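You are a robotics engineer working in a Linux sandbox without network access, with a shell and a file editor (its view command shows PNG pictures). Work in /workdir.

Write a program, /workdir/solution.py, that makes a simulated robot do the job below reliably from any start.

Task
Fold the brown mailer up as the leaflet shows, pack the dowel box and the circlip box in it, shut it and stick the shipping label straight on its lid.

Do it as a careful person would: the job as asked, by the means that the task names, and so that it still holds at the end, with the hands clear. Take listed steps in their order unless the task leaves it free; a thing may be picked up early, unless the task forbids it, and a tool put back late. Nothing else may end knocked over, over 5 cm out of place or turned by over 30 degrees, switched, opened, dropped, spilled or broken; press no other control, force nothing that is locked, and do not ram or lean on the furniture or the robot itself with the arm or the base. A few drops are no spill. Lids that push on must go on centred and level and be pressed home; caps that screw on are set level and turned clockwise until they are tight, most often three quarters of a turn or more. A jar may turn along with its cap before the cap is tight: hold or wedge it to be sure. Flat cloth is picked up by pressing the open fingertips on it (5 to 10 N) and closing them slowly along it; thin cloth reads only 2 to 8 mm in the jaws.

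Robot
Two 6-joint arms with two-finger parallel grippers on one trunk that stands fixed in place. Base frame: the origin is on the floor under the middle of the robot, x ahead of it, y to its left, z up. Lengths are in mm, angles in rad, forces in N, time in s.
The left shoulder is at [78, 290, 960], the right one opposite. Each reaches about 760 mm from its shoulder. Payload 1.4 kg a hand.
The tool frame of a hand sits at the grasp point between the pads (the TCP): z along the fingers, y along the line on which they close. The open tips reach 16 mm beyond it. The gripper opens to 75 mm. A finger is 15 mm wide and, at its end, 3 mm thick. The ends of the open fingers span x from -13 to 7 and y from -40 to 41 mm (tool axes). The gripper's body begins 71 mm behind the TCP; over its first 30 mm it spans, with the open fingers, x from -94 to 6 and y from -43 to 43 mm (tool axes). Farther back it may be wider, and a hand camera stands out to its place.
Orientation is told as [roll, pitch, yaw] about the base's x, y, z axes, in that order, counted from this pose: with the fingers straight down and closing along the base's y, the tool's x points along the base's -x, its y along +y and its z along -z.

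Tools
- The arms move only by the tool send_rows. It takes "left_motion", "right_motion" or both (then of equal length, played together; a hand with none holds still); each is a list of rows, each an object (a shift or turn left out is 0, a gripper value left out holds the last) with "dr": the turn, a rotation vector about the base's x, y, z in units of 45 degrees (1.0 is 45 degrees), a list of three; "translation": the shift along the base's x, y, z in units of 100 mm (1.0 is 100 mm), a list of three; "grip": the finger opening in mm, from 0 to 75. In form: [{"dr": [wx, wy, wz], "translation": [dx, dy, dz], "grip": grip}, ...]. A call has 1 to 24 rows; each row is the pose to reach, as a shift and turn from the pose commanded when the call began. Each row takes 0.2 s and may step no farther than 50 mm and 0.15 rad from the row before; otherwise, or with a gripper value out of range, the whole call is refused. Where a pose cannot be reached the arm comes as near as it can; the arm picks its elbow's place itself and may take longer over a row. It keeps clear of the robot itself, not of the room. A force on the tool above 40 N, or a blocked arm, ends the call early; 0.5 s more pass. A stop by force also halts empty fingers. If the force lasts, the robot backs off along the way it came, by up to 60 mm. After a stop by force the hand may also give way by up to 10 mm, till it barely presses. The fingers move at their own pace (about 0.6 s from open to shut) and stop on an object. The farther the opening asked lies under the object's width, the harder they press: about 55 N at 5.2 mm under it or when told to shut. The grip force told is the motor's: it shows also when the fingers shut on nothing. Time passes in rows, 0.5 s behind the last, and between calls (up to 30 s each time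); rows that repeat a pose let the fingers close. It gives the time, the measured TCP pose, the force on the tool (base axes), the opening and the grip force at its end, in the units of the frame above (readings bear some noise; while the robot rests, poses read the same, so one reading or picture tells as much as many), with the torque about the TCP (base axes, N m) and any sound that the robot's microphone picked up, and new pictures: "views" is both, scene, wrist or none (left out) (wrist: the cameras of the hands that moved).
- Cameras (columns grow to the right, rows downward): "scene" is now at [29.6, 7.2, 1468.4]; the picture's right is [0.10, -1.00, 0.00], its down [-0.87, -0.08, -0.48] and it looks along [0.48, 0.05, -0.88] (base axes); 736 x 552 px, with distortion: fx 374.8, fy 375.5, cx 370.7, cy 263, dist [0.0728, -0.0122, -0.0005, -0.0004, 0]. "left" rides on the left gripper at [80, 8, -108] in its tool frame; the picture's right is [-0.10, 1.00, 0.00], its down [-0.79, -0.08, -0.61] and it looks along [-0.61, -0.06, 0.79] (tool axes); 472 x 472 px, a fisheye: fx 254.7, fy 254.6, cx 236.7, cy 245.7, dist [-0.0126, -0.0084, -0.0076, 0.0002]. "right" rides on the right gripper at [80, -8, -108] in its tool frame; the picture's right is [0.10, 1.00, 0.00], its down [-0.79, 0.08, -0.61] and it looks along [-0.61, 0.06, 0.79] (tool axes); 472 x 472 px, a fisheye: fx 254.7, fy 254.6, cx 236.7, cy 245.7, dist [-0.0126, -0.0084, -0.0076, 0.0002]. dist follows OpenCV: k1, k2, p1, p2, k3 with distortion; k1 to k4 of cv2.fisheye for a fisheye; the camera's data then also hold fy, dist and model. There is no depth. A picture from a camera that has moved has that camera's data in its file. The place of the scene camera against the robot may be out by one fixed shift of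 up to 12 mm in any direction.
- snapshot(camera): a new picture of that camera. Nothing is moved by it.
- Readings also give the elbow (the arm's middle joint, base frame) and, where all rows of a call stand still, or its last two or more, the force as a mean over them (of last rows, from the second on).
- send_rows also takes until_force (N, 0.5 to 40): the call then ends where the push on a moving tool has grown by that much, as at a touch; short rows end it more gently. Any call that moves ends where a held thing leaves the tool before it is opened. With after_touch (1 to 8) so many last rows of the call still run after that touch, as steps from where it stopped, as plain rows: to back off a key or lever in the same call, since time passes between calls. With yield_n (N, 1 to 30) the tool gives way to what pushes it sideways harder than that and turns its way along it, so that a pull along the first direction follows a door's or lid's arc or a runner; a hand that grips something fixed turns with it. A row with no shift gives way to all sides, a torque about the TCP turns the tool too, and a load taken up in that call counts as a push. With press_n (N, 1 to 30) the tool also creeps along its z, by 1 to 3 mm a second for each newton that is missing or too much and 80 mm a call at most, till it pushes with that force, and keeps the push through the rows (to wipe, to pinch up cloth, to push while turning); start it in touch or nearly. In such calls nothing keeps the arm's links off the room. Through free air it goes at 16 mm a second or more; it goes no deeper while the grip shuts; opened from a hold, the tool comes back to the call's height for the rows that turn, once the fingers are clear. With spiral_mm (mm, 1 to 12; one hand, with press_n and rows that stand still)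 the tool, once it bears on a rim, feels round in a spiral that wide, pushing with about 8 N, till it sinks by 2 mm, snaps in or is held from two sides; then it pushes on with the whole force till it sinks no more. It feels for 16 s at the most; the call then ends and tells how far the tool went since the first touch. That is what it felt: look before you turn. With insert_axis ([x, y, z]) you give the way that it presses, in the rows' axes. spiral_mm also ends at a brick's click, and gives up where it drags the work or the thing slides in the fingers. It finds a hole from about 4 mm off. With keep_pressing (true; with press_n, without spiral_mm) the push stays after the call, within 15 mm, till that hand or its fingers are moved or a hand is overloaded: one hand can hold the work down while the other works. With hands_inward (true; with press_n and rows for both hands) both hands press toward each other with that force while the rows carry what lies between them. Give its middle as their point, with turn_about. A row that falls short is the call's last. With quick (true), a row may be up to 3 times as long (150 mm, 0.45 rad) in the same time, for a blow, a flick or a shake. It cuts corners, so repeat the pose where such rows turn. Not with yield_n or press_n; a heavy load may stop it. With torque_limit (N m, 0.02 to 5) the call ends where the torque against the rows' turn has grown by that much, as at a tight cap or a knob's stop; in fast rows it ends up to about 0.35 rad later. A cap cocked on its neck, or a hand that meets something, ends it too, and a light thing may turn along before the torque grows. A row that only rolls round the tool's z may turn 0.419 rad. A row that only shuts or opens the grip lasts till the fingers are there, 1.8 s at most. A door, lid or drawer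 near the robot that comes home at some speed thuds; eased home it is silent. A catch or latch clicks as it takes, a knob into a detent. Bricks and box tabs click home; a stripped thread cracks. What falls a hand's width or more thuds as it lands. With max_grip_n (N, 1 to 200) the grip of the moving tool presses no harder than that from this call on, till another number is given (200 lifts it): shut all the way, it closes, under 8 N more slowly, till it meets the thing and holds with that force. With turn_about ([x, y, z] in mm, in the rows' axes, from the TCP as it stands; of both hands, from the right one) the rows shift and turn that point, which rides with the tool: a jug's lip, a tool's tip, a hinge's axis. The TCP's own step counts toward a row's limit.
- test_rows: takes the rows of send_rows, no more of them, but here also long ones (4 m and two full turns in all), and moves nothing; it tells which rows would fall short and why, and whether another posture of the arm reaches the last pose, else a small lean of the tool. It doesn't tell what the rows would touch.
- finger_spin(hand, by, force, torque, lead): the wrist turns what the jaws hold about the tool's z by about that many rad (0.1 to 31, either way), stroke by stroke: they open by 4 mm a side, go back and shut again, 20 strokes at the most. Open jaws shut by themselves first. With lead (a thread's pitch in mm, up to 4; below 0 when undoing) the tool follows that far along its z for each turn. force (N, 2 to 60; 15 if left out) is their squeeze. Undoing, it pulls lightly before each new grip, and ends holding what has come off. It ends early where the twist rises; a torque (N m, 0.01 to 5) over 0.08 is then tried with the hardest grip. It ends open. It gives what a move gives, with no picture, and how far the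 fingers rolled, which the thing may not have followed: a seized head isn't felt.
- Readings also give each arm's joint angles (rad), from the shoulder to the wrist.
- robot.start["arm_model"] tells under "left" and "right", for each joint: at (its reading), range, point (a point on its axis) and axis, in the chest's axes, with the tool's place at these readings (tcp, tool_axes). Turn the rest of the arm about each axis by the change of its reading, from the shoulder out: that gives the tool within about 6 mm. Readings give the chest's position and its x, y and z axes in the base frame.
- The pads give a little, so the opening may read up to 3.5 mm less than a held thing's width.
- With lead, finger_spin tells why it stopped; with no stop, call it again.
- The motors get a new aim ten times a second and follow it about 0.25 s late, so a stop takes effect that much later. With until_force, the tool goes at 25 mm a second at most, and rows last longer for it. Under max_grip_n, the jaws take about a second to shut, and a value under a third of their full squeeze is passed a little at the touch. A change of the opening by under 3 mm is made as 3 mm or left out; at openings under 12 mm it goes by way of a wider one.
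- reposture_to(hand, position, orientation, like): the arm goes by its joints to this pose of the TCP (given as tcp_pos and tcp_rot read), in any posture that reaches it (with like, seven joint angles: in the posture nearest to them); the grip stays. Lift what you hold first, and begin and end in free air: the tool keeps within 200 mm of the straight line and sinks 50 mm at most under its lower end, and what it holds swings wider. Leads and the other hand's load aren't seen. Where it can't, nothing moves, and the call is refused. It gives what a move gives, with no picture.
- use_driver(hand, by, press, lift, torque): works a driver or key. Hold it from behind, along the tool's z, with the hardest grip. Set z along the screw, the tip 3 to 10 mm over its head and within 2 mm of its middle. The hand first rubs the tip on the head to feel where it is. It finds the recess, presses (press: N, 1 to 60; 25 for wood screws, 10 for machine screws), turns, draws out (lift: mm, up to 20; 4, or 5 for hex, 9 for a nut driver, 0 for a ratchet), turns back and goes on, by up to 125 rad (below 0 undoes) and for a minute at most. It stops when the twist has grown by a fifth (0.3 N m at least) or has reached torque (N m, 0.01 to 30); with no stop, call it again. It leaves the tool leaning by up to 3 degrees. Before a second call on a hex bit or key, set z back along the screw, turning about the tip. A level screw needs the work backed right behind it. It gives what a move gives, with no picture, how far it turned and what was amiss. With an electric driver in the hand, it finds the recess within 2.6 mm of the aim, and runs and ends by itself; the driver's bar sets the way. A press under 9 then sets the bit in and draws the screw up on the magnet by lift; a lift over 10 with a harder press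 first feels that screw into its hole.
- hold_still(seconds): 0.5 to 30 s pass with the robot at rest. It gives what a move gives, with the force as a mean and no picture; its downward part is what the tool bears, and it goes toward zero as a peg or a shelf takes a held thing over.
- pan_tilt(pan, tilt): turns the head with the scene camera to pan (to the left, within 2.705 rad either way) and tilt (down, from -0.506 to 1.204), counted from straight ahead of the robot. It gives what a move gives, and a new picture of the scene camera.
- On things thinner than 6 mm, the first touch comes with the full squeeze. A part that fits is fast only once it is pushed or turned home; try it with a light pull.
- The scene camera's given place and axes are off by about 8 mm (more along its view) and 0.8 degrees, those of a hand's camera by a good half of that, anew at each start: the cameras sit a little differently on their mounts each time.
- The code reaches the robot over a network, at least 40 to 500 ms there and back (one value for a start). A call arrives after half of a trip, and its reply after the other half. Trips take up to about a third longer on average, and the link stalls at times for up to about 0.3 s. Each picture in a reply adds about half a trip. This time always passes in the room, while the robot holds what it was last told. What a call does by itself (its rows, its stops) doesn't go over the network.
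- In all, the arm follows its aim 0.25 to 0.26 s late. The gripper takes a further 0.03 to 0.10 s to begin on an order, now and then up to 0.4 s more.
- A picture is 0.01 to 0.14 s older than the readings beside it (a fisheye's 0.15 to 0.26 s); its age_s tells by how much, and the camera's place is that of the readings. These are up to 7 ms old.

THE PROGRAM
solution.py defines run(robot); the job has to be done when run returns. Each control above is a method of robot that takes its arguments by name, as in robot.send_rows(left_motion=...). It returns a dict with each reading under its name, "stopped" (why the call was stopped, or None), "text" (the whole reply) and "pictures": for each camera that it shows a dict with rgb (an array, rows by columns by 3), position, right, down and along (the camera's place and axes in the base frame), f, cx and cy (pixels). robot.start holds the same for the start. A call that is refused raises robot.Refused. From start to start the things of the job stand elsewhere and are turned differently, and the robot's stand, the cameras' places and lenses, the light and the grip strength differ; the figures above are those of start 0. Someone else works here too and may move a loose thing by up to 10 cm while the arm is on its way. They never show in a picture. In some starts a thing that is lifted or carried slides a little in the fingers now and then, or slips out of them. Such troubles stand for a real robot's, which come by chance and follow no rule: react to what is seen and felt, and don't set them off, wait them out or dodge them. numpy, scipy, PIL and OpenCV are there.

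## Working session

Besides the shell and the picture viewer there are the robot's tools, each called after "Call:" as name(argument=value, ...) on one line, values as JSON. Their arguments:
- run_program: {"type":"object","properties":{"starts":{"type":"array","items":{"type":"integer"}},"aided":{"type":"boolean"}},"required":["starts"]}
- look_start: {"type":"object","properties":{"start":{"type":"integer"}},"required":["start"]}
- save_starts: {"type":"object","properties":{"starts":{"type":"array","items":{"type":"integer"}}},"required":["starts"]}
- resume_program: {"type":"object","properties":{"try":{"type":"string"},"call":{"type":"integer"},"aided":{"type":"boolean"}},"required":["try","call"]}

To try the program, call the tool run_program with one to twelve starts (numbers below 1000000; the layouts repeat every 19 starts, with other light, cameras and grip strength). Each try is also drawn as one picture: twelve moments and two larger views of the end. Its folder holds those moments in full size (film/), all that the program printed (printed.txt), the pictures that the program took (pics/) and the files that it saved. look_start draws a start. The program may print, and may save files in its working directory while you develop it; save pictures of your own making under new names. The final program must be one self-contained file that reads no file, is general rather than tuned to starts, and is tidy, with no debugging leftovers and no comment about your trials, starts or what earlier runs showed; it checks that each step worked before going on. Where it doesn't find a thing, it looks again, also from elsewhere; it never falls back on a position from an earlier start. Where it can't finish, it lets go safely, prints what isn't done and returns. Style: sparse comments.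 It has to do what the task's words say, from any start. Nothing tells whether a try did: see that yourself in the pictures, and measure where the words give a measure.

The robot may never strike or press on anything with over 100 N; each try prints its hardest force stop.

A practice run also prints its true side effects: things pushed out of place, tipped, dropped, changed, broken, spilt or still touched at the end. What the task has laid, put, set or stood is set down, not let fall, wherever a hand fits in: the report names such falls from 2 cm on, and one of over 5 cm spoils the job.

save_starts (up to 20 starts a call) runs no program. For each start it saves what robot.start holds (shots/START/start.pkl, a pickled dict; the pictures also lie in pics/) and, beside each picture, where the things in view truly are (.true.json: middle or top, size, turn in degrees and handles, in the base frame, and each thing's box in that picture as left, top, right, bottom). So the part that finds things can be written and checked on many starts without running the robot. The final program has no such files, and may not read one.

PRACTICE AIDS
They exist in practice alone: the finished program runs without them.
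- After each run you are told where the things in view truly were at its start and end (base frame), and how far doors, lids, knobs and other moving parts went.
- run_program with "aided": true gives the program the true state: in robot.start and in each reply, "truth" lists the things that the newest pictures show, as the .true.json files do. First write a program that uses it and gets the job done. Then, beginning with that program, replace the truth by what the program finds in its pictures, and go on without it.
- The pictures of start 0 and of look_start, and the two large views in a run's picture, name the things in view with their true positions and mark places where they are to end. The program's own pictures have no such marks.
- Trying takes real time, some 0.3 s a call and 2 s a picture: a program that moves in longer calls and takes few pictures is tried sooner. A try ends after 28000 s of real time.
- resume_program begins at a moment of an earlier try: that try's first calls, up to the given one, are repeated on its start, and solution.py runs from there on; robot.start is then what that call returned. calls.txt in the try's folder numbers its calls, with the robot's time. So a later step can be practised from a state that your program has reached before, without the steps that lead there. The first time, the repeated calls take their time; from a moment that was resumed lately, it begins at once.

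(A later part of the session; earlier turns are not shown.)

```bash
cd /workdir; cat dev/steps.py
```

```text
from arm import *
import time
V='none'
def drag(d,G,pts,f=6,gain=1.45):
    F0=d.F; c=np.mean([pts[h] for h in pts],0)
    a=logR(G[:3,:3]@F0[:3,:3].T)[2]*gain; p0=tf(F0,c); p1=p0+(tf(G,c)-p0)*gain; n=int(abs(a)/.1)+1
    at=lambda h,t:p0+(p1-p0)*t+rz(a*t)@(tf(F0,pts[h])-p0)
    P=lambda h,t,z,F=None:d.aim(h,pose(at(h,t)+[0,0,z],-50*SIDE[h],-20)@T_(None,-CA),F,CA)
    u=lambda h,t:(lambda v:v/(np.linalg.norm(v)+1e-9))(at(h,t+.01)-at(h,t))
    d.go(**{h:[P(h,0,40),P(h,0,10)] for h in pts},grip=0)
    d.go(**{h:[P(h,0,-2),P(h,0,0,vec(0,0,-f))]+[P(h,t,0,u(h,t)*f*.5+[0,0,-f]) for t in np.linspace(0,1,n+1)]+[P(h,1,0,vec(0,0,-1)),P(h,1,25)] for h in pts},step=[5,8]+[14]*(n+3)); d.rep('dragged')
    if type(d.robot).__name__=='Fake': d.robot.tr[0].update(centre=G[:3,3],yaw=np.degrees(np.arctan2(G[1,0],G[0,0])))
    d.truth(None)
def press(d,h,p,ori,f,at=CA):
    p=np.array(p,float)
    d.go(**{h:[d.W(h,p-[0,0,2],ori,at),d.W(h,p,ori,at,[0,0,-f*.55])]},step=[5,12],hold=1)
    J=jac(h,joints(d.r,h))[2]/1000
    if type(d.robot).__name__!='Fake': p=p+[0,0,(d.r[h+'_force'][2]-f*.55)*(J*J/KP).sum()*1000]
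    d.H[h]=(p,ori,at,f); d.go(**{h:held(d,h)},step=15,hold=1); d.rep(f'hold {p[2]:.1f}',h,at)
def held(d,h,F=(0,0,0)):
    p,ori,at,f=d.H[h]; return d.W(h,p,ori,at,vec(*F)-[0,0,f])
def hold(d,h,p,ori,f=20,g=0,z=830):
    d.go(**{h:d.route(h,d.W(h,vec(*p)+[0,0,12],ori,CA),z)},grip=g); press(d,h,p,ori,f)
def release(d,h,up=30):
    p,ori,at,f=d.H.pop(h); d.go(**{h:[d.W(h,p,ori,at),d.W(h,p+[0,0,up],ori,at)]},step=20)
def wrap(body):
    def run(robot):
        d=Arms(robot); t=time.time()
        try: body(d)
        finally: d.save(); print('real',round(time.time()-t))
    return run
def hook(d,h,E,U,N,yaw,s,a0,g=30,f=7,dn=8,p0=16,p1=-18,z=830):
    """E(a) edge point, U(a) outward, N(a) fold direction. Returns at, ori."""
    B=vec(-13,-g/2*s,13); ori=(yaw+7*s,p0,12*s); e=E(0); out=U(0)
    d.go(**{h:d.route(h,d.W(h,e+out*7+[0,0,12],ori,B),z)},grip=g)
    d.go(**{h:[d.W(h,e+out*7-[0,0,1],ori,B),d.W(h,e+out*7,ori,B,[0,0,-dn*.85])]},step=[5,7])
    F0=-out*f; P=[(e,F0*.5+[0,0,-dn]),(e,F0+[0,0,-dn]),(e,F0+[0,0,-dn*.85]),(e,F0+[0,0,-dn*.4])]+[(E(a0*t),-U(a0*t)*f+N(a0*t)*t) for t in(.1,.35,.65,1)]
    d.go(**{h:[d.W(h,p,ori,B,F) for p,F in P]},step=20,views=V); d.rep('pick',h,B)
    p,F=P[-1]; O=[(yaw+7*s-5*s*t,p0+(p1-p0)*t,(12+4*t)*s) for t in(.2,.4,.6,.8,1)]+[(yaw-4*s,p1,16*s),(yaw-9*s,p1,16*s)]
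    d.go(**{h:[d.W(h,p,o,B,F) for o in O]},step=20,views=V); d.rep('walk',h,B)
    return vec(7,-g/2*s,7),O[-1]
NF=lambda a:vec(0,sind(a),cosd(a)); UF=lambda a:vec(0,-cosd(a),sind(a))
NB=lambda a:vec(0,-sind(a),cosd(a)); UB=lambda a:vec(0,cosd(a),sind(a))
def pad(g,s=1): return vec(7,-g/2*s,16)
def tilt_floor(d):
    h='left'; X=-52; E=lambda a,r=168.5:vec(X,54,0)+UF(a)*r; g=30
    if 'right' not in d.H: hold(d,'right',(15,92,3),(88,-33,18),18)
    at,ori=hook(d,h,E,UF,NF,-90,1,6.5)
    for aa in((10,14,18,22,28,36),(44,52,60,70,80,92)):
        d.go(left=[d.W(h,E(a)-[0,0,np.clip((a-30)*.3,0,13)],(-99+9*t,-18-14*t,16-12*t),at,-UF(a)*np.interp(a,(10,25,50,80),(6,4,3,0))+NF(a)*2) for a in aa for t in [np.clip((a-28)/42,0,1)]],step=20,hold=1); d.rep('up',h,at)
        if d.A.get('bw',9)<5: return 1
    p=E(92)-[0,0,22]; ori=(-90,-32,0)
    d.go(left=[d.W(h,p,ori,pad(g)) for g in(30,15,3)],grip=[30,15,0],hold=3); d.rep('grip',h,CA)
def lower_floor(d):
    h='left'; X=-52; ori=(-90,-32,0)
    release(d,'right',25); d.go(right=[d.W('right',(170,110,130),(80,-25,0),CA),d.W('right',(270,20,150),(70,-20,0),CA)])
    G=lambda a:vec(X,54,1.5)+UF(a)*108+[0,0,41]
    for aa in((80,70,60,50),(40,30,20,10,3,0)):
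        d.go(left=[d.W(h,G(a),ori,CA,[0,0,-np.interp(a,(0,30,70,90),(3,3,5,2))]) for a in aa],step=12,hold=1); d.rep('down',h,CA)
def flat_front(d):
    h='left'; X=-52; d.truth(None); at=pad(30)
    hold(d,'right',(62,32,3),(85,-33,12),20,z=860)
    d.go(left=[d.W(h,vec(X,-55.5,44),(-90,-30,0),pad(g)) for g in(3,16,30)],grip=[3,16,30],hold=1)
    P=lambda a,r=42:vec(X,-54,1.5)+UF(a)*r-NF(a)*2; O=lambda a:(-90,-30,np.clip((a-90)*.5,0,15))
    d.go(left=[d.W(h,P(a),O(a),at,NF(a)*n) for a,n in((90,3),(105,4.5),(120,5.5),(135,6.5))],step=15,hold=1); d.rep('over',h,at)
    d.go(left=[d.W(h,P(a),O(a),at,F) for a,F in((145,(0,4.5,-9)),(152,(0,4.5,-15)))],step=8,hold=2); d.rep('over',h,at)
    d.note(d.robot.hold_still(seconds=6)); d.rep('dwell',h,at)
    d.go(left=[d.W(h,P(a),O(a),at,NF(a)*f) for a,f in((135,4),(115,2),(95,0))],step=25); d.rep('front')
    d.truth(None); p=vec(X,-57,42); o=(-90,-30,4)
    d.go(left=[d.W(h,p,o,pad(g)) for g in(30,15,3)],grip=[30,15,0],hold=3)
    d.H[h]=(p,o,CA,10); d.go(left=held(d,h),step=8); d.rep('L holds',h,CA)
    release(d,'right')
def flat_back(d):
    h='right'; d.truth(None); X=76; r=86
    def G(a,b): return vec(X,54,1.5)+UB(a)*61+UB(b)*r
    def O(b,p=-50):
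        R=rx(np.radians(b-90))@rz(np.pi)@ry(np.radians(p)); y,p,r=np.degrees(Rot.from_matrix(rz(-np.pi/2)@R).as_euler('ZYX')); return y,p,r
    Z=vec(0,0,0); out=lambda b:vec(1,0,0)*sind(50)+UB(b)*cosd(50)
    d.go(right=[d.W(h,(150,20,90),(85,-33,0),CA),d.W(h,G(37,37)+out(42)*70+[25,0,0],O(42),Z),d.W(h,G(37,37),O(42),Z)],grip=[0,70,70],hold=1,views='wrist'); d.rep('at lid',h,Z)
    d.go(right=[d.W(h,G(42,42),O(42),Z)]*2,grip=[30,0],hold=4); d.rep('gripped',h,Z)
    for aa in(((55,55,-3,-1.5),(70,70,-3,-3),(85,85,-2.5,-5),(97,97,-1.5,-7)),((110,98,-3.5,-13),(125,96,-1,-16)),((138,94,1,-16),),((149,92,2,-20),)):
        d.go(right=[d.W(h,G(a,b),O(b),Z,[0,y,z]) for a,b,y,z in aa],step=12,hold=1); d.rep(f'back {G(*aa[-1][:2])}',h,Z)
    d.note(d.robot.hold_still(seconds=6)); d.rep('dwell',h,Z)
    d.go(right=[d.W(h,G(a,b),O(b),Z,[0,0,-f]) for a,b,f in((140,90,10),(120,80,6),(100,68,3),(88,60,2))],step=12,hold=1); d.rep('returned',h,Z)
    d.go(right=[d.W(h,G(88,60),O(60),Z)]*2+[d.W(h,G(88,60)+out(60)*70+[25,0,0],O(60),Z)],grip=[20,60,60],step=25,views='scene'); d.rep('free')
TC=vec(-3,0,15)
def eo(s,t,u,v,z,dl,p,lean): return vec(s*u,-t*v,z),(s*(90-t*dl),p,-s*t*lean)
def ear(d,s,t,dwell=3):
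    h='right' if s>0 else 'left'
    def W(w,e=None,f=0): return d.W(h,*eo(s,t,*w),TC,None if e is None else vec(-s*sind(e),-t*cosd(e),0)*f)
    if t<0: A=[W((175,-25,70,0,-30,10)),W((165,-70,24,0,-30,8)),W((145,-86,20,0,-30,5)),W((124,-84,18,0,-30,3))]; B=[W((124,-55,16,0,-30,0),20,1),W((122,-35,14,0,-30,0),50,1)]
    else: A=[W((155,-60,95,0,-33,25)),W((140,-78,58,0,-33,25)),W((128,-86,32,0,-33,25))]; B=[W((126,-68,32,0,-33,20),5,1),W((123,-53,25,0,-35,5),25,1),W((120,-36,15,0,-33,-3),50,1)]
    d.go(**{h:A},grip=0,step=30); d.rep('before',h,TC)
    d.go(**{h:B},step=14); d.rep('ear 50',h,TC)
    d.go(**{h:[W((112,-22,13,-10,-30,0),75,1),W((92,-19,12,-20,-33,12),100,1)]},step=14); d.rep('ear 100',h,TC)
    d.go(**{h:[W((76,-19,12,-25,-33,22),120,1),W((64,-25,12,-25,-33,22),135,1.5),W((57,-30,12,-25,-33,22),145,1.5)]},step=14,hold=1); d.rep('ear end',h,TC)
    d.note(d.robot.hold_still(seconds=dwell)); d.rep('dwell',h,TC)
    d.go(**{h:[W((72,-19,13,-22,-33,20)),W((95,-16,13,-20,-33,15)),W((125,-10,16,-10,-33,10)),W((135,-10,80,0,-30,10))]},step=25); d.rep('left')
def carry(d,h,x,y,a):
    p,o,at,f=d.H[h]; F0=d.F; F1=T_(rz(np.radians(a)),[x,y,740]); w=logR(F1[:3,:3]@F0[:3,:3].T); P=[]
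    for t in np.linspace(0,1,6):
        d.F=T_(rv(w*t)@F0[:3,:3],F0[:3,3]+(F1[:3,3]-F0[:3,3])*t); P.append(d.W(h,p,o,at,[0,0,-1.5]))
    d.go(**{h:P+[held(d,h)]},step=12,hold=1); d.rep('carried',h,at)
    if type(d.robot).__name__=='Fake': d.robot.tr[0].update(centre=F1[:3,3],yaw=a)
def gripwall(d,s,X,pit=-30,f=10,roll=-4):
    h='right' if s>0 else 'left'; p=vec(X*s,-55+roll*.7,42); o=(90*s,pit,roll*s)
    d.go(**{h:[d.W(h,p+[0,0,45],o,CA),d.W(h,p,o,CA)]},grip=30,step=25); d.go(**{h:[d.W(h,p,o,CA)]},grip=0,hold=3)
    d.H[h]=(p,o,CA,f); d.go(**{h:held(d,h)},step=8); d.rep('wall held',h,CA)
def unstraddle(d,h):
    p,o,at,f=d.H.pop(h); d.go(**{h:[d.W(h,p,o,at),d.W(h,p+[0,0,12],o,at),d.W(h,p+[0,0,85],o,at)]},grip=[58,40,40],step=22)
def unwall(d,h):
    p,o,at,f=d.H.pop(h); d.go(**{h:[d.W(h,p,o,at)]*2+[d.W(h,p+[0,0,40],o,at)]},grip=[10,24,24],step=20)
def straddle(d,s,X=35,pit=-33):
    h='right' if s>0 else 'left'; o=(90*s,pit,0)
    d.go(**{h:[d.W(h,(X*s,0,85),o,CA),d.W(h,(X*s,0,40),o,CA),d.W(h,(X*s,0,14),o,CA)]},grip=[40,50,58],step=25); press(d,h,(X*s,0,3),o,20)
def eul(R): return tuple(np.degrees(Rot.from_matrix(R).as_euler('ZYX')))
def so(roll,pit=-20): return eul(rx(np.radians(roll))@ry(np.radians(pit)))
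def raise_side(d,s):
    h='right' if s>0 else 'left'; o=OTHER[h]; g=36; Y=8
    U=lambda a:vec(s*cosd(a),0,sind(a)); N=lambda a:vec(-s*sind(a),0,cosd(a)); E=lambda a,r=127.5:vec(88*s,Y,0)+U(a)*r
    d.go(**{o:held(d,o,(2*s,0,0))})
    hook(d,h,E,U,N,0,s,8.5,g=g,f=6,z=850); at=pad(g,s)
    P=lambda X,z,r,f:d.W(h,(X*s,-10,z),so(r*s),at,(-f*s,0,f*.2))
    d.go(**{h:[P(209,13,22,5),P(205,17,30,4),P(198,22,35,3),P(188,27,35,3),P(178,30,35,3)]},step=10,hold=1); d.rep('curl',h,at)
    G=lambda a,b,F=None:d.W(h,vec(88*s,-10,1.5)+U(a)*61.5+U((a+b)/2)*6.5+U(b)*30,so((90-b)*s),CA,F)
    d.go(**{h:[G(8,55)]},grip=0,step=6,hold=3); d.rep('grip',h,CA)
    for aa in(((20,58),(35,64),(50,72)),((65,80),(80,88),(92,96))):
        d.go(**{h:[G(a,b,N(a)*3.5) for a,b in aa]},step=12,hold=1); d.rep('up',h,CA)
    d.go(**{o:held(d,o)})
def roll_in(d,s):
    h='right' if s>0 else 'left'; o=OTHER[h]
    U=lambda a:vec(s*cosd(a),0,sind(a)); N=lambda a:vec(-s*sind(a),0,cosd(a))
    G=lambda a,b,F=None,r=30:d.W(h,vec(88*s,-10,1.5)+U(a)*61.5+U((a+b)/2)*6.5+U(b)*r,so((90-b)*s),CA,F)
    d.go(**{h:[G(75,85),G(58,72)]},step=14); d.go(**{h:[G(58,72),G(58,72),G(58,72,r=80)]},grip=[10,30,30],step=20); d.rep('let go',h,CA)
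    def I(X,z,r,g,F=None): return d.W(h,(X*s,-10,z),so(r*s),pad(g,-s),F)
    d.go(**{h:[I(185,128,25,62),I(182,80,25,62)]},grip=62,step=25); d.rep('behind',h,pad(62,-s))
    d.go(**{h:[I(X,z,25,62,N(b)*f) for X,z,b,f in((155,88,70,.5),(125,99,85,1),(95,104,105,1.5),(66,98,130,2.5))]},step=14,hold=1); d.rep('over',h,pad(62,-s))
    d.go(**{h:[I(50,84,20,60,N(155)*3),I(42,66,12,54,N(175)*3)]},grip=[60,54],step=8,hold=1); d.rep('flat',h,pad(54,-s))
    for pp in(((15,6),(30,2),(45,0)),((60,0),(75,0))):
        X=[80-43*cosd(p) for p,r in pp]
        d.go(**{h:[I(x,63-43*sind(p),r,91-x,(0,0,-2*cosd(p))) for x,(p,r) in zip(X,pp)]},grip=[91-x for x in X],step=7,hold=1); d.rep('down',h,CA)
    d.go(**{h:[d.W(h,(84.75*s,-10,17),so(0),CA)]},grip=0,step=4,hold=4); d.rep('squeezed',h,CA); d.snap('scene')

def gripears(d,s):
    h='right' if s>0 else 'left'; o=so(0,-20); P=lambda X,z:d.W(h,(X*s,-10,z),o,CA)
    d.go(**{h:[P(110,100),P(92,75),P(92,28)]},grip=50,step=25); d.rep('over ears',h,CA)
    d.go(**{h:[P(86,28)]},grip=0,hold=5,max_grip_n=4); d.rep('light',h,CA)
    d.go(**{h:[P(85,12)]},step=3,hold=1); d.rep('slid',h,CA)
    d.go(**{h:[P(85,12)]},grip=0,hold=3,max_grip_n=200); d.rep('firm',h,CA)
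    p=tf(inv(d.F)@d.now(h),CA); d.H[h]=(vec(85*s,-10,p[2] if type(d.robot).__name__!='Fake' else 12),o,CA,15); d.go(**{h:held(d,h)},step=6,hold=1); d.rep('ears held',h,CA)
def upright(d,s,a0=76):
    h='right' if s>0 else 'left'
    def G(a,X=87,up=0): return d.W(h,vec(X*s,54,1.5+up)+rx(np.radians(a-90))@vec(0,-42,20),so(0,-28-(a-92)),CA)
    d.go(**{h:[G(a0,100,75),G(a0,90,50),G(a0,90)]},grip=40,step=25)
    d.go(**{h:[G(a0)]},grip=0,hold=3); d.rep('ear gripped',h,CA)
    d.go(**{h:[G(85,85),G(94,84)]},step=3,hold=2); d.rep('upright',h,CA)
    d.go(**{h:[G(94,84),G(94,84),G(94,86,70)]},grip=[10,30,30],step=20); d.rep('let go',h,CA)
def LG(s,a,b,X=76,r=86): return vec(X*s,54,1.5)+UB(a)*61+UB(b)*r
def LOR(s,b,p=-50): return eul(rz(-np.pi/2)@rx(np.radians(b-90))@rz(np.pi if s>0 else 0)@ry(np.radians(p)))
def griplid(d,s,a0,b0,a1=91,b1=62,f=6,p=-55):
    h='right' if s>0 else 'left'; Z=vec(0,0,0); out=vec(s,0,0)*sind(-p)+UB(b0)*cosd(p)
    d.go(**{h:[d.W(h,(170*s,20,120),(90*s,-33,0),CA),d.W(h,LG(s,a0,b0)+out*45+[45*s,0,0],LOR(s,b0,p),Z),d.W(h,LG(s,a0,b0),LOR(s,b0,p),Z)]},grip=[30,60,60],hold=1); d.rep('at lid',h,Z)
    d.go(**{h:[d.W(h,LG(s,a0,b0),LOR(s,b0,p),Z)]*2},grip=[30,0],hold=3); d.rep('gripped',h,Z)
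    at=tf(inv(inv(d.F)@d.place(LG(s,a1,b1),LOR(s,b1,p),Z)),LG(s,a1,b1,r=0))
    d.H[h]=(LG(s,a1,b1,r=0),LOR(s,b1,p),at,f); d.go(**{h:held(d,h,(0,-1.5,0))},step=6,hold=2); d.rep('lid held',h,at)
def BE(s,a,X=105,r=38,pit=-42): return vec(X*s,54,1.5)+UB(a)*r-NB(a)*3, eul(rx(np.radians(a-90))@rz(np.pi/2*s)@ry(np.radians(pit)))
def holdside(d,s,f=12):
    h='right' if s>0 else 'left'; p=vec(85*s,-12,35); o=so(0,-20)
    d.go(**{h:d.route(h,d.W(h,p+[0,0,55],o,CA),850)},grip=36); d.go(**{h:[d.W(h,p,o,CA)]},step=20); d.go(**{h:[d.W(h,p,o,CA)]},grip=0,hold=3)
    d.H[h]=(p,o,CA,f); d.go(**{h:held(d,h)},step=8); d.rep('side held',h,CA)
def roll2(d,s):
    h='right' if s>0 else 'left'
    U=lambda a:vec(s*cosd(a),0,sind(a)); N=lambda a:vec(-s*sind(a),0,cosd(a))
    G=lambda a,b,F=None,r=30:d.W(h,vec(88*s,-10,1.5)+U(a)*61.5+U((a+b)/2)*6.5+U(b)*r,so((90-b)*s),CA,F)
    d.go(**{h:[G(75,85),G(58,72)]},step=14); d.go(**{h:[G(58,72),G(58,72),G(58,72,r=80)]},grip=[10,30,30],step=20); d.rep('let go',h,CA)
    def I(X,z,r,g,F=None,Y=-10,p=-20): return d.W(h,(X*s,Y,z),so(r*s,p),pad(g,-s),F)
    d.go(**{h:[I(185,128,25,62),I(182,80,25,62)]},grip=62,step=25); d.rep('behind',h,pad(62,-s))
    d.go(**{h:[I(X,z,25,62,N(b)*f) for X,z,b,f in((155,88,70,.5),(125,99,85,1),(95,104,105,1.5),(66,98,130,2.5))]},step=14,hold=1); d.rep('over',h,pad(62,-s))
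    d.go(**{h:[I(50,84,20,60,N(155)*3),I(42,66,12,54,N(175)*3)]},grip=[60,54],step=8,hold=1); d.rep('flat',h,pad(54,-s))
    P=((40,52,6,51,-5,-24),(46,40,0,47,2,-30),(56,33,-5,39,10,-38),(66,26,-5,29,20,-46))
    d.go(**{h:[I(X,z,r,g,None,Y,p) for X,z,r,g,Y,p in P]},grip=[p[3] for p in P],step=7,hold=1); d.rep('down',h,pad(29,-s))
    latch(d,s)
def latch(d,s):
    h='right' if s>0 else 'left'
    def I(z,F=None,X=84.75): return d.W(h,(X*s,20,z),so(-s,-46),CA,F)
    for k in range(3):
        d.go(**{h:[I(24)]},grip=0,step=6,hold=4); d.rep('squeezed',h,CA)
        d.go(**{h:[I(24)]},grip=8.8,hold=4); d.rep('eased',h,CA); print(d.r[h+'_grip_force'])
        for F in (10,16,22):
            d.go(**{h:[I(14,(0,0,-F))]},step=5,hold=1,redo=0); d.rep('slide',h,CA); print(d.r[h+'_grip_force'])
            ok='click' in d.r['text']
            if ok or d.r['stopped']: break
        z=tf(inv(d.F)@d.now(h),CA)[2]
        d.go(**{h:[I(z+2)]},step=12,redo=0)
        d.go(**{h:[I(z+4)]*2+[I(28)]},grip=20,step=20)
        if ok: break
    d.go(**{h:[d.W(h,(85*s,0,90),so(0,-35),CA)]},grip=26,step=20); d.rep('opened',h,CA)
import mail
BOX=dict(fw=90,bw=90,row=90,low=90,rwt=80,lwt=80,riw=99,liw=99,rfe=90,lfe=90,rbe=90,lbe=90)
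def onpanel(k,A,x,y,s,p):
    z=vec(-s*sind(p),-cosd(p),0); xx=vec(s*cosd(p),-sind(p),0)
    return mail.frames({**BOX,**A})[k]@T_(np.array([xx,np.cross(z,xx),z]).T,[x,y,1.5])@T_(None,-CA)
def wingT(s,lam,om,ahead=0,back=0,w=32,u=50,p=50):
    k='rlw' if s>0 else 'llw'; T=onpanel(k,{'lid':lam,k:om},s*(78+w),115+u,s,p); R=onpanel(k,{'lid':lam,k:om+ahead},0,0,s,p)[:3,:3]
    return T_(R,tf(T,CA))@T_(None,-CA-[0,0,back])
def tuckT(s,lam,th,ahead=0,back=0,X=-12,t=24,p=35):
    T=onpanel('tf',{'lid':lam,'tf':th},s*X,219.5+t,s,p); R=onpanel('tf',{'lid':lam,'tf':th+ahead},0,0,s,p)[:3,:3]
    return T_(R,tf(T,CA))@T_(None,-CA-[0,0,back])
# ---- lid stage: lid frame (X, u along lid, n inside normal)
def LP(lam,X,u,n): return vec(X,54,62.5)+vec(0,-sind(lam),cosd(lam))*u+vec(0,-cosd(lam),-sind(lam))*n
FLIP={1:1,-1:1}
def LO_(s,lam,p): return eul(ry(np.radians(-lam))@rz(np.pi/2*s*FLIP[s])@ry(np.radians(-p*FLIP[s])))
def fpad(s,g,k=1): return vec(7,k*s*FLIP[s]*g/2,16)
def grab_lid(d,s,l0=-30,lam=0,p=55,f=18):
    h='right' if s>0 else 'left'; W=lambda l,X,u,lo:d.W(h,LP(l,s*X,u,0),LO_(s,lo,p),CA)
    d.go(**{h:[W(l0+8,165,105,l0+20),W(l0+8,62,58,l0+20)]},grip=66,step=30); d.rep('at lid',h,CA)
    d.go(**{h:[W(l0+8,62,58,l0+20)]*2},grip=[30,0],hold=3); d.rep('gripped',h,CA)
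    hold_lid(d,s,lam,62,58,p,f)
def against(d,h,P=None,F=None):
    """holder's command, also bearing force F that the other hand applies at P"""
    p,o,at,f=d.H[h]; T=d.place(p,o,at); G=vec(0,-2,-f); M=np.cross(T[:3,:3]@at,d.F[:3,:3]@G)
    if P is not None: M=M+np.cross(tf(d.F,P)-T[:3,3],d.F[:3,:3]@-F); G=G-F
    return d.aim(h,T,d.F[:3,:3]@G,vec(0,0,0),M)
def hold_lid(d,s,lam,X,u,p,f,n=0):
    h='right' if s>0 else 'left'; o=LO_(s,lam,p); c=LP(lam,s*X*.6,0,0)
    at=tf(inv(inv(d.F)@d.place(LP(lam,s*X,u,n),o,CA)),c)
    d.H[h]=(c,o,at,f); d.go(**{h:against(d,h)},step=8,hold=1); d.rep('lid held',h,at)
def free_lid(d,s,lam=0,X=62,u=57,p=55,g=60):
    h='right' if s>0 else 'left'; d.H.pop(h); W=lambda X,u,n=0:d.W(h,LP(lam,s*X,u,n),LO_(s,lam,p),CA)
    d.go(**{h:[W(X,u)]},step=10); d.go(**{h:[W(X,u,6),W(X,u,14),W(165,u+40,10)]},grip=[20,g,g],step=25); d.rep('free',h,CA)
def wing(d,s,lam=0,p=55,r=38,u=56):
    h='right' if s>0 else 'left'; o=OTHER[h]; O=LO_(s,lam,p)
    P=lambda X,n:LP(lam,s*X,u,n); N=lambda om:LP(lam,-s*sind(om),0,cosd(om))-LP(lam,0,0,0)
    W=lambda X,n,g,F=None:d.W(h,P(X,n),O,fpad(s,g),F)
    def run(L,tag):
        d.go(**{h:[W(X,n,g,N(om)*f) for X,n,g,om,f in L],o:[against(d,o,P(X,n),N(om)*f*.8) for X,n,g,om,f in L]},grip=[l[2] for l in L],step=10); d.rep(tag,h,fpad(s,L[-1][2]))
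    g=52
    d.go(**{h:[W(173,10,g),W(158,-25,g),W(116,-22,g)]},grip=g,step=30); d.rep('behind wing',h,fpad(s,g))
    run([(116,-2,g,0,1),(114,12,g,20,3),(106,26,g,45,3.5)],'wing 45')
    run([(92,35,g,70,3.5),(76,37,50,95,3),(62,33,38,100,2.5)],'wing 120')
    run([(54,26,28,90,1.5),(51,16,18,90,0)],'wing 150')
    d.go(**{h:[d.W(h,P(51,1.5),O,CA)]},grip=0,step=6,hold=3); d.rep('pinched',h,CA)
    hold_lid(d,s,lam,51,u,p,18 if FLIP[s]>0 else 12,1.5)
def tuck(d,s,lam=0,p=42,X=15):
    h='right' if s>0 else 'left'; o=OTHER[h]; O=LO_(s,lam,p)
    P=lambda t,n,X=X:LP(lam,s*X,104.5+t,n); N=lambda th:LP(lam,0,-sind(th),cosd(th))-LP(lam,0,0,0)
    W=lambda t,n,g,F=None,X=X:d.W(h,P(t,n,X),O,fpad(s,g),F)
    def run(L,tag):
        d.go(**{h:[W(t,n,g,N(th)*f) for t,n,g,th,f in L],o:[against(d,o,P(t,n),N(th)*f*.55) for t,n,g,th,f in L]},grip=[l[2] for l in L],step=10); d.rep(tag,h,fpad(s,L[-1][2]))
    g=68
    d.go(**{h:[W(25,-15,g,X=130),W(30,-20,g,X=70),W(36,-18,g)]},grip=g,step=30); d.rep('behind tuck',h,fpad(s,g))
    run([(40,-4,g,0,1),(41,6,g,5,7),(39,15,g,20,8.5),(30,25,g,45,7.5)],'tuck 45')
    run([(14,33,g,75,7.5),(-2,36,g,92,7.5),(-17,35,g,95,7.5)],'tuck 116')
    run([(-20,33,50,95,7),(-22,31,35,95,6)],'tuck 125')
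def Vp(d,l,lo,b,p,ft=5,V=58,X=15,s=1):
    dl=l-V; a=b*cosd(lo-dl)/cosd(l-lo); g=b*sind(lo-dl)+a*sind(l-lo)+4
    F=(LP(l,0,0,1)-LP(l,0,0,0))*np.interp(l,(0,60),(2,3.5))*ft/5+vec(0,cosd(dl),sind(dl))*ft
    return d.W('right',LP(l,s*X,104.5-a,-1.5),LO_(s,lo,p),fpad(s,g,-1),F),g
def lid40(d,L=42):
    h='left'; R=[];H=[]
    for l in np.linspace(0,L,5)[1:]:
        R.append(Vp(d,l,l*.3,36-l*.06,42-l*.15,5-l*.05)); o=LO_(-1,l,50); c=LP(l,-30,0,0)
        at=tf(inv(inv(d.F)@d.place(LP(l,-51,66,1.5),o,CA)),c); H.append(d.W(h,c,o,at,(0,-1,-10)))
    d.go(right=[r[0] for r in R],left=H,grip=[r[1] for r in R],step=8,hold=1); d.rep('lid 40','right',fpad(1,R[-1][1],-1))
    d.H.pop(h); W=lambda X,u,n=0:d.W(h,LP(L,-X,u,n),LO_(-1,L,50),CA)
    d.go(left=[W(51,66,1.5)],step=10); d.go(left=[W(51,66,3),W(70,70,6),W(125,85,0),W(165,85,-30)],grip=[12,20,24,24],step=20); d.rep('free',h,CA)
def backstop(d,X=5):
    h='left'; o=LO_(-1,-12,42); p=vec(0,59,42)
    d.go(left=[d.W(h,(-190,40,150),(y,0,r),CA) for y,r in((60,-25),(0,-20),(-50,-5))]+[d.W(h,(-120,85,90),o,CA),d.W(h,p+[-30,26,15],o,CA),d.W(h,p+[0,20,0],o,CA)],grip=0); d.rep('behind',h,CA)
    d.H[h]=(p,o,CA,0)
def shut(d):
    h='right'; s=1; X=15
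    for L in([(44,14,33,35)],[(52,21,32,33),(58,26,30,32)],[(65,32,29,30),(73,38,27,30)]):
        L=[Vp(d,*l) for l in L]
        d.go(right=[l[0] for l in L],left=[held(d,'left',(0,-3,0))]*len(L),grip=[l[1] for l in L],step=7,hold=1); d.rep('V',h,fpad(s,L[-1][1],-1))
    R=lambda l,lo,g,f,u=80:d.W(h,LP(l,s*X*.5,u,-1.5),LO_(s,lo,30),fpad(s,g,-1),(0,0,-f))
    d.go(right=[R(76,30,44,3),R(82,18,50,4)],left=[held(d,'left',(0,0,0))]*2,grip=[44,50],step=6,hold=1); d.rep('down',h,fpad(s,50,-1))
    p,o,at,f=d.H.pop('left'); d.go(left=[d.W('left',p+[-20,20,10],o,at),d.W('left',(-190,70,110),o,at)],right=[R(75,18,50,0),R(55,10,50,0)],step=25); d.rep('let go')
    d.go(right=[R(60,0,0,0,85)],grip=0,hold=2); d.go(right=[R(88,0,0,0,85),R(90,0,0,6,85)],step=6,hold=1); d.rep('pressed',h,CA)
    d.go(right=[R(90,0,0,14,85)],step=8,hold=2); d.rep('pressed',h,CA)
    d.go(right=[R(90,0,0,0,85),R(60,0,0,0,85)],step=10,hold=1); d.rep('lifted',h,CA)
def LT(F,psi,tau,k,p,deep=10):
    zz=vec(-sind(psi)*cosd(tau),cosd(psi)*cosd(tau),-sind(tau)); yy=k*vec(-sind(psi)*sind(tau),cosd(psi)*sind(tau),cosd(tau))
    return F@T_(np.array([np.cross(yy,zz),yy,zz]).T,p)@T_(None,[3,0,-14.5+deep])
def lab(d):
    print('   ',[(t['name'][:5],t['centre'],t['yaw'],t['tilt'],t['foot_top_z']) for t in d.r['truth'] if 'label' in t['name'] and 'yaw' in t])
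```

```bash
cd /workdir; cat dev/arm.py; cat dev/geo.py; cat dev/lay.py; cat show.py; python dev/lay.py
```

```text
from kin import *
import pickle,glob,os,re
np.set_printoptions(precision=1,suppress=True,linewidth=220)
KP=np.array([80,80,80,12,10,10.])
TIP=np.array([0,0,16.]); CA=np.array([7,0,16.])
OTHER={'left':'right','right':'left'}
def vec(*a): return np.array(a,float)
def sind(a): return np.sin(np.radians(a))
def cosd(a): return np.cos(np.radians(a))
class Arms:
    def __init__(s,robot):
        s.robot=robot; s.r=robot.start; s.cmd={h:readT(s.r,h) for h in SIDE}; s.log=[]; s.n=0; s.A={}; s.H={}; s.show=None
        s.cal=pickle.load(open('/workdir/dev/cal0.pkl','rb')); s.F=np.eye(4)
        if s.r['time_s']>0: s.restore()
    def key(s,r): return np.r_[r['left_joint angles'],r['right_joint angles'],r['time_s']*.002]
    def restore(s):
        best=(9,)
        for f in sorted(glob.glob('/workdir/runs/*/cmd.pkl'))[::-1][:40]:
            for k,c,n,F,*H in pickle.load(open(f,'rb')):
                e=abs(k-s.key(s.r)).max()
                if e<best[0]-1e-4: best=(e,c,n,F,f,H)
        e,s.cmd,s.n,s.F,f,H=best; s.H=dict(H[0]) if H else {}; print('restored',e,s.n,f)
    def note(s,r):
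        s.n+=1; s.r={**s.r,**r}; s.r['pictures']=r.get('pictures',{})
        s.log.append(dict(r=s.r,cmd=dict(s.cmd),n=s.n,F=s.F,H=dict(s.H)))
        for t in r.get('truth',[]):
            if 'now' in t: s.A[''.join(w[0] for w in t['name'].split()[2:]) if t['name'].count(' ')>2 else 'lid']=t['now']
        odd=[l for l in r['text'].split('\n') if not l.startswith(('time_s','left_','right_','chest','head','stops so far','left joints','right joints'))]
        if odd and odd!=[''] and 'tcp' in r['text']: print(s.n,'!!',' | '.join(odd)[:260])
    def save(s):
        pickle.dump([(s.key(l['r']),l['cmd'],l['n'],l['F'],l['H']) for l in s.log],open('cmd.pkl','wb'))
        pickle.dump([l for l in s.log if l['r']['pictures']],open('log.pkl','wb'))
    def snap(s,c): s.note(s.robot.snapshot(camera=c)); return s.r['pictures'][c]
    def true(s,h,q):
        c=s.cal[h]; return T_(None,c['base'])@fk(h,q+c['off']+FLEX*grav(h,q))
    def now(s,h): return s.true(h,joints(s.r,h))
    def aim(s,h,T,F=None,at=TIP,M=0):
        c=s.cal[h]; q=ik(h,T_(None,-c['base'])@T)
        assert q is not None,('unreach',h,T[:3,3])
        dq=-c['off']-FLEX*grav(h,q)
        if F is not None:
            J=jac(h,q); e=J.T@np.r_[F,np.cross(T[:3,:3]@at,F)+M]/1000/KP; x=J@e
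            k=max(1,abs(e).max()/.225)
            if k>1.08: print('clamp',h,round(k,2))
            dq=dq+e/k
        q=q+dq
        if min((q-LO).min(),(HI-q).min())<0 or q[2]<.4: print('LIMIT',h,T[:3,3].round(),np.degrees(q).round())
        if F is not None and type(s.robot).__name__=='Fake': return s.aim(h,T)
        return fk(h,q)
    def place(s,p,ori,at=TIP): return s.F@T_(rz(np.pi/2))@pose(rz(-np.pi/2)@np.array(p,float),*ori)@T_(None,-np.array(at,float))
    def W(s,h,p,ori,at=TIP,F=None):
        return s.aim(h,s.place(p,ori,at),None if F is None else s.F[:3,:3]@np.array(F,float),np.array(at,float))
    def go(s,views='none',grip=None,step=40,hold=0,turn=.14,redo=2,**k):
        paths={h:k.pop(h) for h in SIDE if h in k}
        paths={h:(v if isinstance(v,list) else [v]) for h,v in paths.items()}
        prev=dict(s.cmd); seq={h:[] for h in paths}; gs=[]
        M=len(next(iter(paths.values()))); grips=grip if isinstance(grip,list) else [grip]*M; g0=None
        for i in range(M):
            n=1
            for h in paths:
                A,B=prev[h],paths[h][i]
                n=max(n,int(np.ceil(max(np.linalg.norm(B[:3,3]-A[:3,3])/(step[i] if isinstance(step,list) else step),np.linalg.norm(logR(B[:3,:3]@A[:3,:3].T))/turn))))
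            for h in paths:
                A,B=prev[h],paths[h][i]; w=logR(B[:3,:3]@A[:3,:3].T)
                seq[h]+=[T_(rv(w*j/n)@A[:3,:3],A[:3,3]+(B[:3,3]-A[:3,3])*j/n) for j in range(1,n+1)]; prev[h]=B
            g=grips[i]; gs+=[g if g is None or g0 is None else g0+(g-g0)*j/n for j in range(1,n+1)]; g0=g
        for h in seq: seq[h]+=[seq[h][-1]]*hold
        gs+=[gs[-1]]*hold
        for a in range(0,len(gs),24):
            arg={}
            for h in seq:
                C=s.cmd[h]
                arg[h+'_motion']=[dict(translation=((T[:3,3]-C[:3,3])/100).tolist(),dr=(logR(T[:3,:3]@C[:3,:3].T)/(np.pi/4)).tolist(),**({} if g is None or (len(seq)>1 and h in s.H) else {'grip':float(g)})) for T,g in zip(seq[h][a:a+24],gs[a:a+24])]
                s.cmd[h]=seq[h][a:a+24][-1]
            r=s.robot.send_rows(views=views if a+24>=len(gs) else 'none',**arg,**k)
            for h in SIDE:
                if 'now the measured' in r['text'] or h+' hand out of reach' in r['text']: s.cmd[h]=readT(r,h)
            s.note(r)
            if not r['stopped'] and 'out of reach' in r['text'] and a+24<len(gs):
                return s.go(views,gs[a+24:],turn=turn,**{h:seq[h][a+24:] for h in seq},**k)
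            if r['stopped']:
                if 'held thing left' in r['text'] and redo: return s.go(views,gs[-1],step=6,hold=hold,redo=redo-1,**{h:paths[h][-1] for h in paths},**k)
                break
        return s.r
    def resync(s,h,T):
        if type(s.robot).__name__=='Fake': return s.go(**{h:T})
        r=s.robot.reposture_to(hand=h,position=T[:3,3].tolist(),orientation=Rot.from_matrix(T[:3,:3]@R0).as_euler('xyz').tolist()); s.cmd[h]=T; s.note(r); print(r['text'][-300:],T[:3,3],r[h+'_tcp_pos'])
    def route(s,h,T,z=900):
        A=s.cmd[h]; up=lambda X:T_(X[:3,:3],[X[0,3],X[1,3],max(X[2,3],z)])
        qa,qb=ik(h,up(A)),ik(h,up(T))
        mid=[up(fk(h,qa+(qb-qa)*t)) for t in np.linspace(0,1,max(2,int(abs(qb-qa).max()/.13)+2))]
        return mid+[T]
    def travel(s,h,T,z=900,**k): return s.go(**{h:s.route(h,T,z)},**k)
    def truth(s,cam='scene'):
        if cam: s.snap(cam)
        for t in s.r['truth']:
            if t['name']=='brown mailer':
                s.F=T_(rz(np.radians(t['yaw'])),[*t['centre'][:2],740])
                if s.log: s.log[-1]['F']=s.F
        return s.F
    def rep(s,tag,h=None,at=TIP):
        o=f'{s.n} {tag}'
        if h: o+=f" p{tf(inv(s.F)@s.now(h),at)} f{s.F[:3,:3].T@s.r[h+'_force']} g{s.r[h+'_finger_gap']}"
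        for t in s.r.get('truth',[]):
            if t['name']=='brown mailer': o+=f" M{t['centre'][0]:.0f},{t['centre'][1]:.0f},{t['centre'][2]:.0f},{t['yaw']:.0f},{t['tilt']}"
        print(o,' '.join(f'{k}={v:.0f}' for k,v in s.A.items() if abs(v)>1.5 and (not s.show or k in s.show)))
import numpy as np, cv2, json
from scipy.spatial.transform import Rotation as Rot
def loadpic(path):
    d=json.load(open(path[:-4]+'.json'))
    d={k:(np.array(v,float) if isinstance(v,list) else v) for k,v in d.items()}
    d['rgb']=cv2.imread(path)[:,:,::-1].copy()
    return d
def T_(R=None,p=None):
    T=np.eye(4)
    if R is not None: T[:3,:3]=R
    if p is not None: T[:3,3]=p
    return T
def ortho(R):
    u,_,v=np.linalg.svd(R); return u@v
def camT(pic): return T_(ortho(np.array([pic['right'],pic['down'],pic['along']],float).T),pic['position'])
def inv(T): return T_(T[:3,:3].T,-T[:3,:3].T@T[:3,3])
def tf(T,P): return np.asarray(P,float)@T[:3,:3].T+T[:3,3]
def rv(w): return Rot.from_rotvec(w).as_matrix()
def rz(a): return rv([0,0,a])
def projc(pic,Q):
    k=pic['dist']; x,y,z=Q[...,0],Q[...,1],Q[...,2]
    if pic['model']=='fisheye':
        r=np.hypot(x,y)+1e-9; t=np.arctan2(r,z); t2=t*t
        s=t*(1+t2*(k[0]+t2*(k[1]+t2*(k[2]+t2*k[3]))))/r
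        s=np.where(t>1.35,1e3/r,s)
        a,b=x*s,y*s
    else:
        z=np.maximum(z,1e-3); a,b=x/z,y/z; r2=np.minimum(a*a+b*b,2.5)
        s=1+r2*(k[0]+r2*(k[1]+r2*k[4]))
        a,b=a*s+2*k[2]*a*b+k[3]*(r2+2*a*a), b*s+k[2]*(r2+2*b*b)+2*k[3]*a*b
    return np.stack([pic['f']*a+pic['cx'],pic['fy']*b+pic['cy']],-1)
def proj(pic,P,T=None):
    return projc(pic,tf(inv(camT(pic) if T is None else T),P))
def rect(pic,F,xr,yr,s,T=None):
    xs=np.arange(xr[0],xr[1],1/s); ys=np.arange(yr[1],yr[0],-1/s)
    X,Y=np.meshgrid(xs,ys); P=np.stack([X,Y,0*X],-1)
    uv=proj(pic,tf(F,P),T).astype(np.float32)
    return cv2.remap(pic['rgb'],uv[...,0],uv[...,1],cv2.INTER_CUBIC)
from geo import *
import glob
def layout(i):
    o={}
    for f in sorted(glob.glob(f'/workdir/shots/{i}/pics/*.true.json')):
        j=json.load(open(f))
        for t in (j if isinstance(j,list) else j.get('things',j.get('truth'))): o[t['name']]=t
    return o
if __name__=='__main__':
    print(open(glob.glob('/workdir/shots/0/pics/*scene.true.json')[0]).read()[:700])
    for i in range(19):
        o=layout(i); print(i,' '.join(f"{k[:5]}({o[k]['centre'][0]:.0f},{o[k]['centre'][1]:.0f},{o[k]['yaw']:.0f})" for k in('brown mailer','dowel box','circlip box','shipping label') if k in o))
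# show.py run cols scale [spec...]  spec = n or n+cam letter (s/l/r) [:x0,y0,x1,y1]; no spec = all
import sys,glob,pickle,cv2,numpy as np,os
if os.path.exists('v/a.png'): os.remove('v/a.png')
log=pickle.load(open(glob.glob(f'runs/{sys.argv[1]}*/log.pkl')[0],'rb')); cols,sc=int(sys.argv[2]),float(sys.argv[3])
P={f"{l['n']}{c[0]}":p['rgb'] for l in log for c,p in l['r']['pictures'].items()}; print(list(P))
ims=[]
for sp in sys.argv[4:] or P:
    k,*c=sp.split(':')
    for kk in ([k] if k in P else [x for x in P if x[:-1]==k or x[-1]==k]):
        im=P[kk][:,:,::-1]
        if c: a=list(map(int,c[0].split(','))); im=im[a[1]:a[3],a[0]:a[2]]
        elif kk[-1]=='s': im=im[30:400,130:602]
        else: im=im[:370]
        im=cv2.resize(im,None,fx=sc,fy=sc,interpolation=cv2.INTER_CUBIC if sc>1 else cv2.INTER_AREA); cv2.putText(im,kk,(4,16),0,.6,(0,255,255),2); ims.append(im)
H=max(i.shape[0] for i in ims);W=max(i.shape[1] for i in ims); M=np.zeros(((len(ims)+cols-1)//cols*H,cols*W,3),np.uint8)
for k,i in enumerate(ims): M[k//cols*H:k//cols*H+i.shape[0],k%cols*W:k%cols*W+i.shape[1]]=i
cv2.imwrite('v/a.png',M)
{"time_s": 0.0, "things": [{"name": "brown mailer", "centre": [323.0, 43.0, 741.0], "size": [176.0, 108.0, 3.0], "yaw": -91.0, "tilt": 0, "foot_top_z": [740.0, 743.0], "box": [318, 276, 409, 334]}, {"name": "dowel box", "centre": [564.0, -256.0, 748.0], "size": [85.0, 50.0, 17.0], "yaw": -102.0, "tilt": 0, "foot_top_z": [740.0, 757.0], "box": [482, 200, 525, 230]}, {"name": "brown mailer inside", "top": [327.0, 42.0, 743.0], "size": [132.0, 81.0], "yaw": -91.0}, {"name": "circlip box", "centre": [464.0, -216.0, 749.0], "size": [75.0, 45.0, 18.0], "yaw": -3.0, "tilt": 0, "foot_top_z": [740.0, 758.0], "box": [477, 233, 501, 270]}, {"name": "shipping label", "centre": [511.0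, 326.0, 815.0], "si
0 brown(323,43,-91) dowel(564,-256,-102) circl(464,-216,-3) shipp(511,326,-60)
1 brown(459,17,153) dowel(549,-294,144) circl(353,-437,-11) shipp(518,240,-90)
2 brown(426,-30,-83) dowel(580,-194,133) circl(374,-335,-161) shipp(502,404,-96)
3 brown(405,-4,164) dowel(577,-271,-169) circl(307,-302,154) shipp(455,355,-127)
4 brown(354,-57,-100) dowel(518,-352,-79) circl(320,-363,-121) shipp(444,198,-74)
5 brown(460,105,-105) dowel(629,-118,-35) circl(600,-224,-100) shipp(566,466,-122)
6 brown(277,10,-81) dowel(508,-240,139) circl(401,-318,117) shipp(383,297,-53)
7 brown(445,-102,-71) dowel(648,-342,105) circl(553,-357,-104) shipp(648,209,-105)
8 brown(363,-17,-109) dowel(456,-320,109) circl(302,-329,-26) shipp(492,254,-79)
9 brown(385,-100,-94) dowel(484,-343,98) circl(658,-277,8) shipp(639,240,-110)
10 brown(251,-86,-64) dowel(408,-221,-75) circl(539,-240,-155) shipp(429,332,-82)
11 brown(439,31,-83) dowel(637,-212,139) circl(529,-292,0) shipp(578,273,-69)
12 brown(341,-92,-82) dowel(571,-263,113) circl(466,-300,80) shipp(381,283,-91)
13 brown(409,54,119) dowel(445,-316,100) circl(320,-271,-19) shipp(598,270,-63)
14 brown(361,82,-99) dowel(506,-224,76) circl(394,-245,63) shipp(527,322,-109)
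15 brown(468,-63,-106) dowel(565,-263,-56) circl(450,-364,-145) shipp(529,252,-91)
16 brown(404,63,-87) dowel(544,-181,94) circl(639,-194,-110) shipp(513,364,-109)
17 brown(300,-19,-116) dowel(412,-333,10) circl(279,-326,-120) shipp(496,179,-66)
18 brown(416,19,-56) dowel(567,-270,43) circl(428,-331,-108) shipp(535,308,-95)
```

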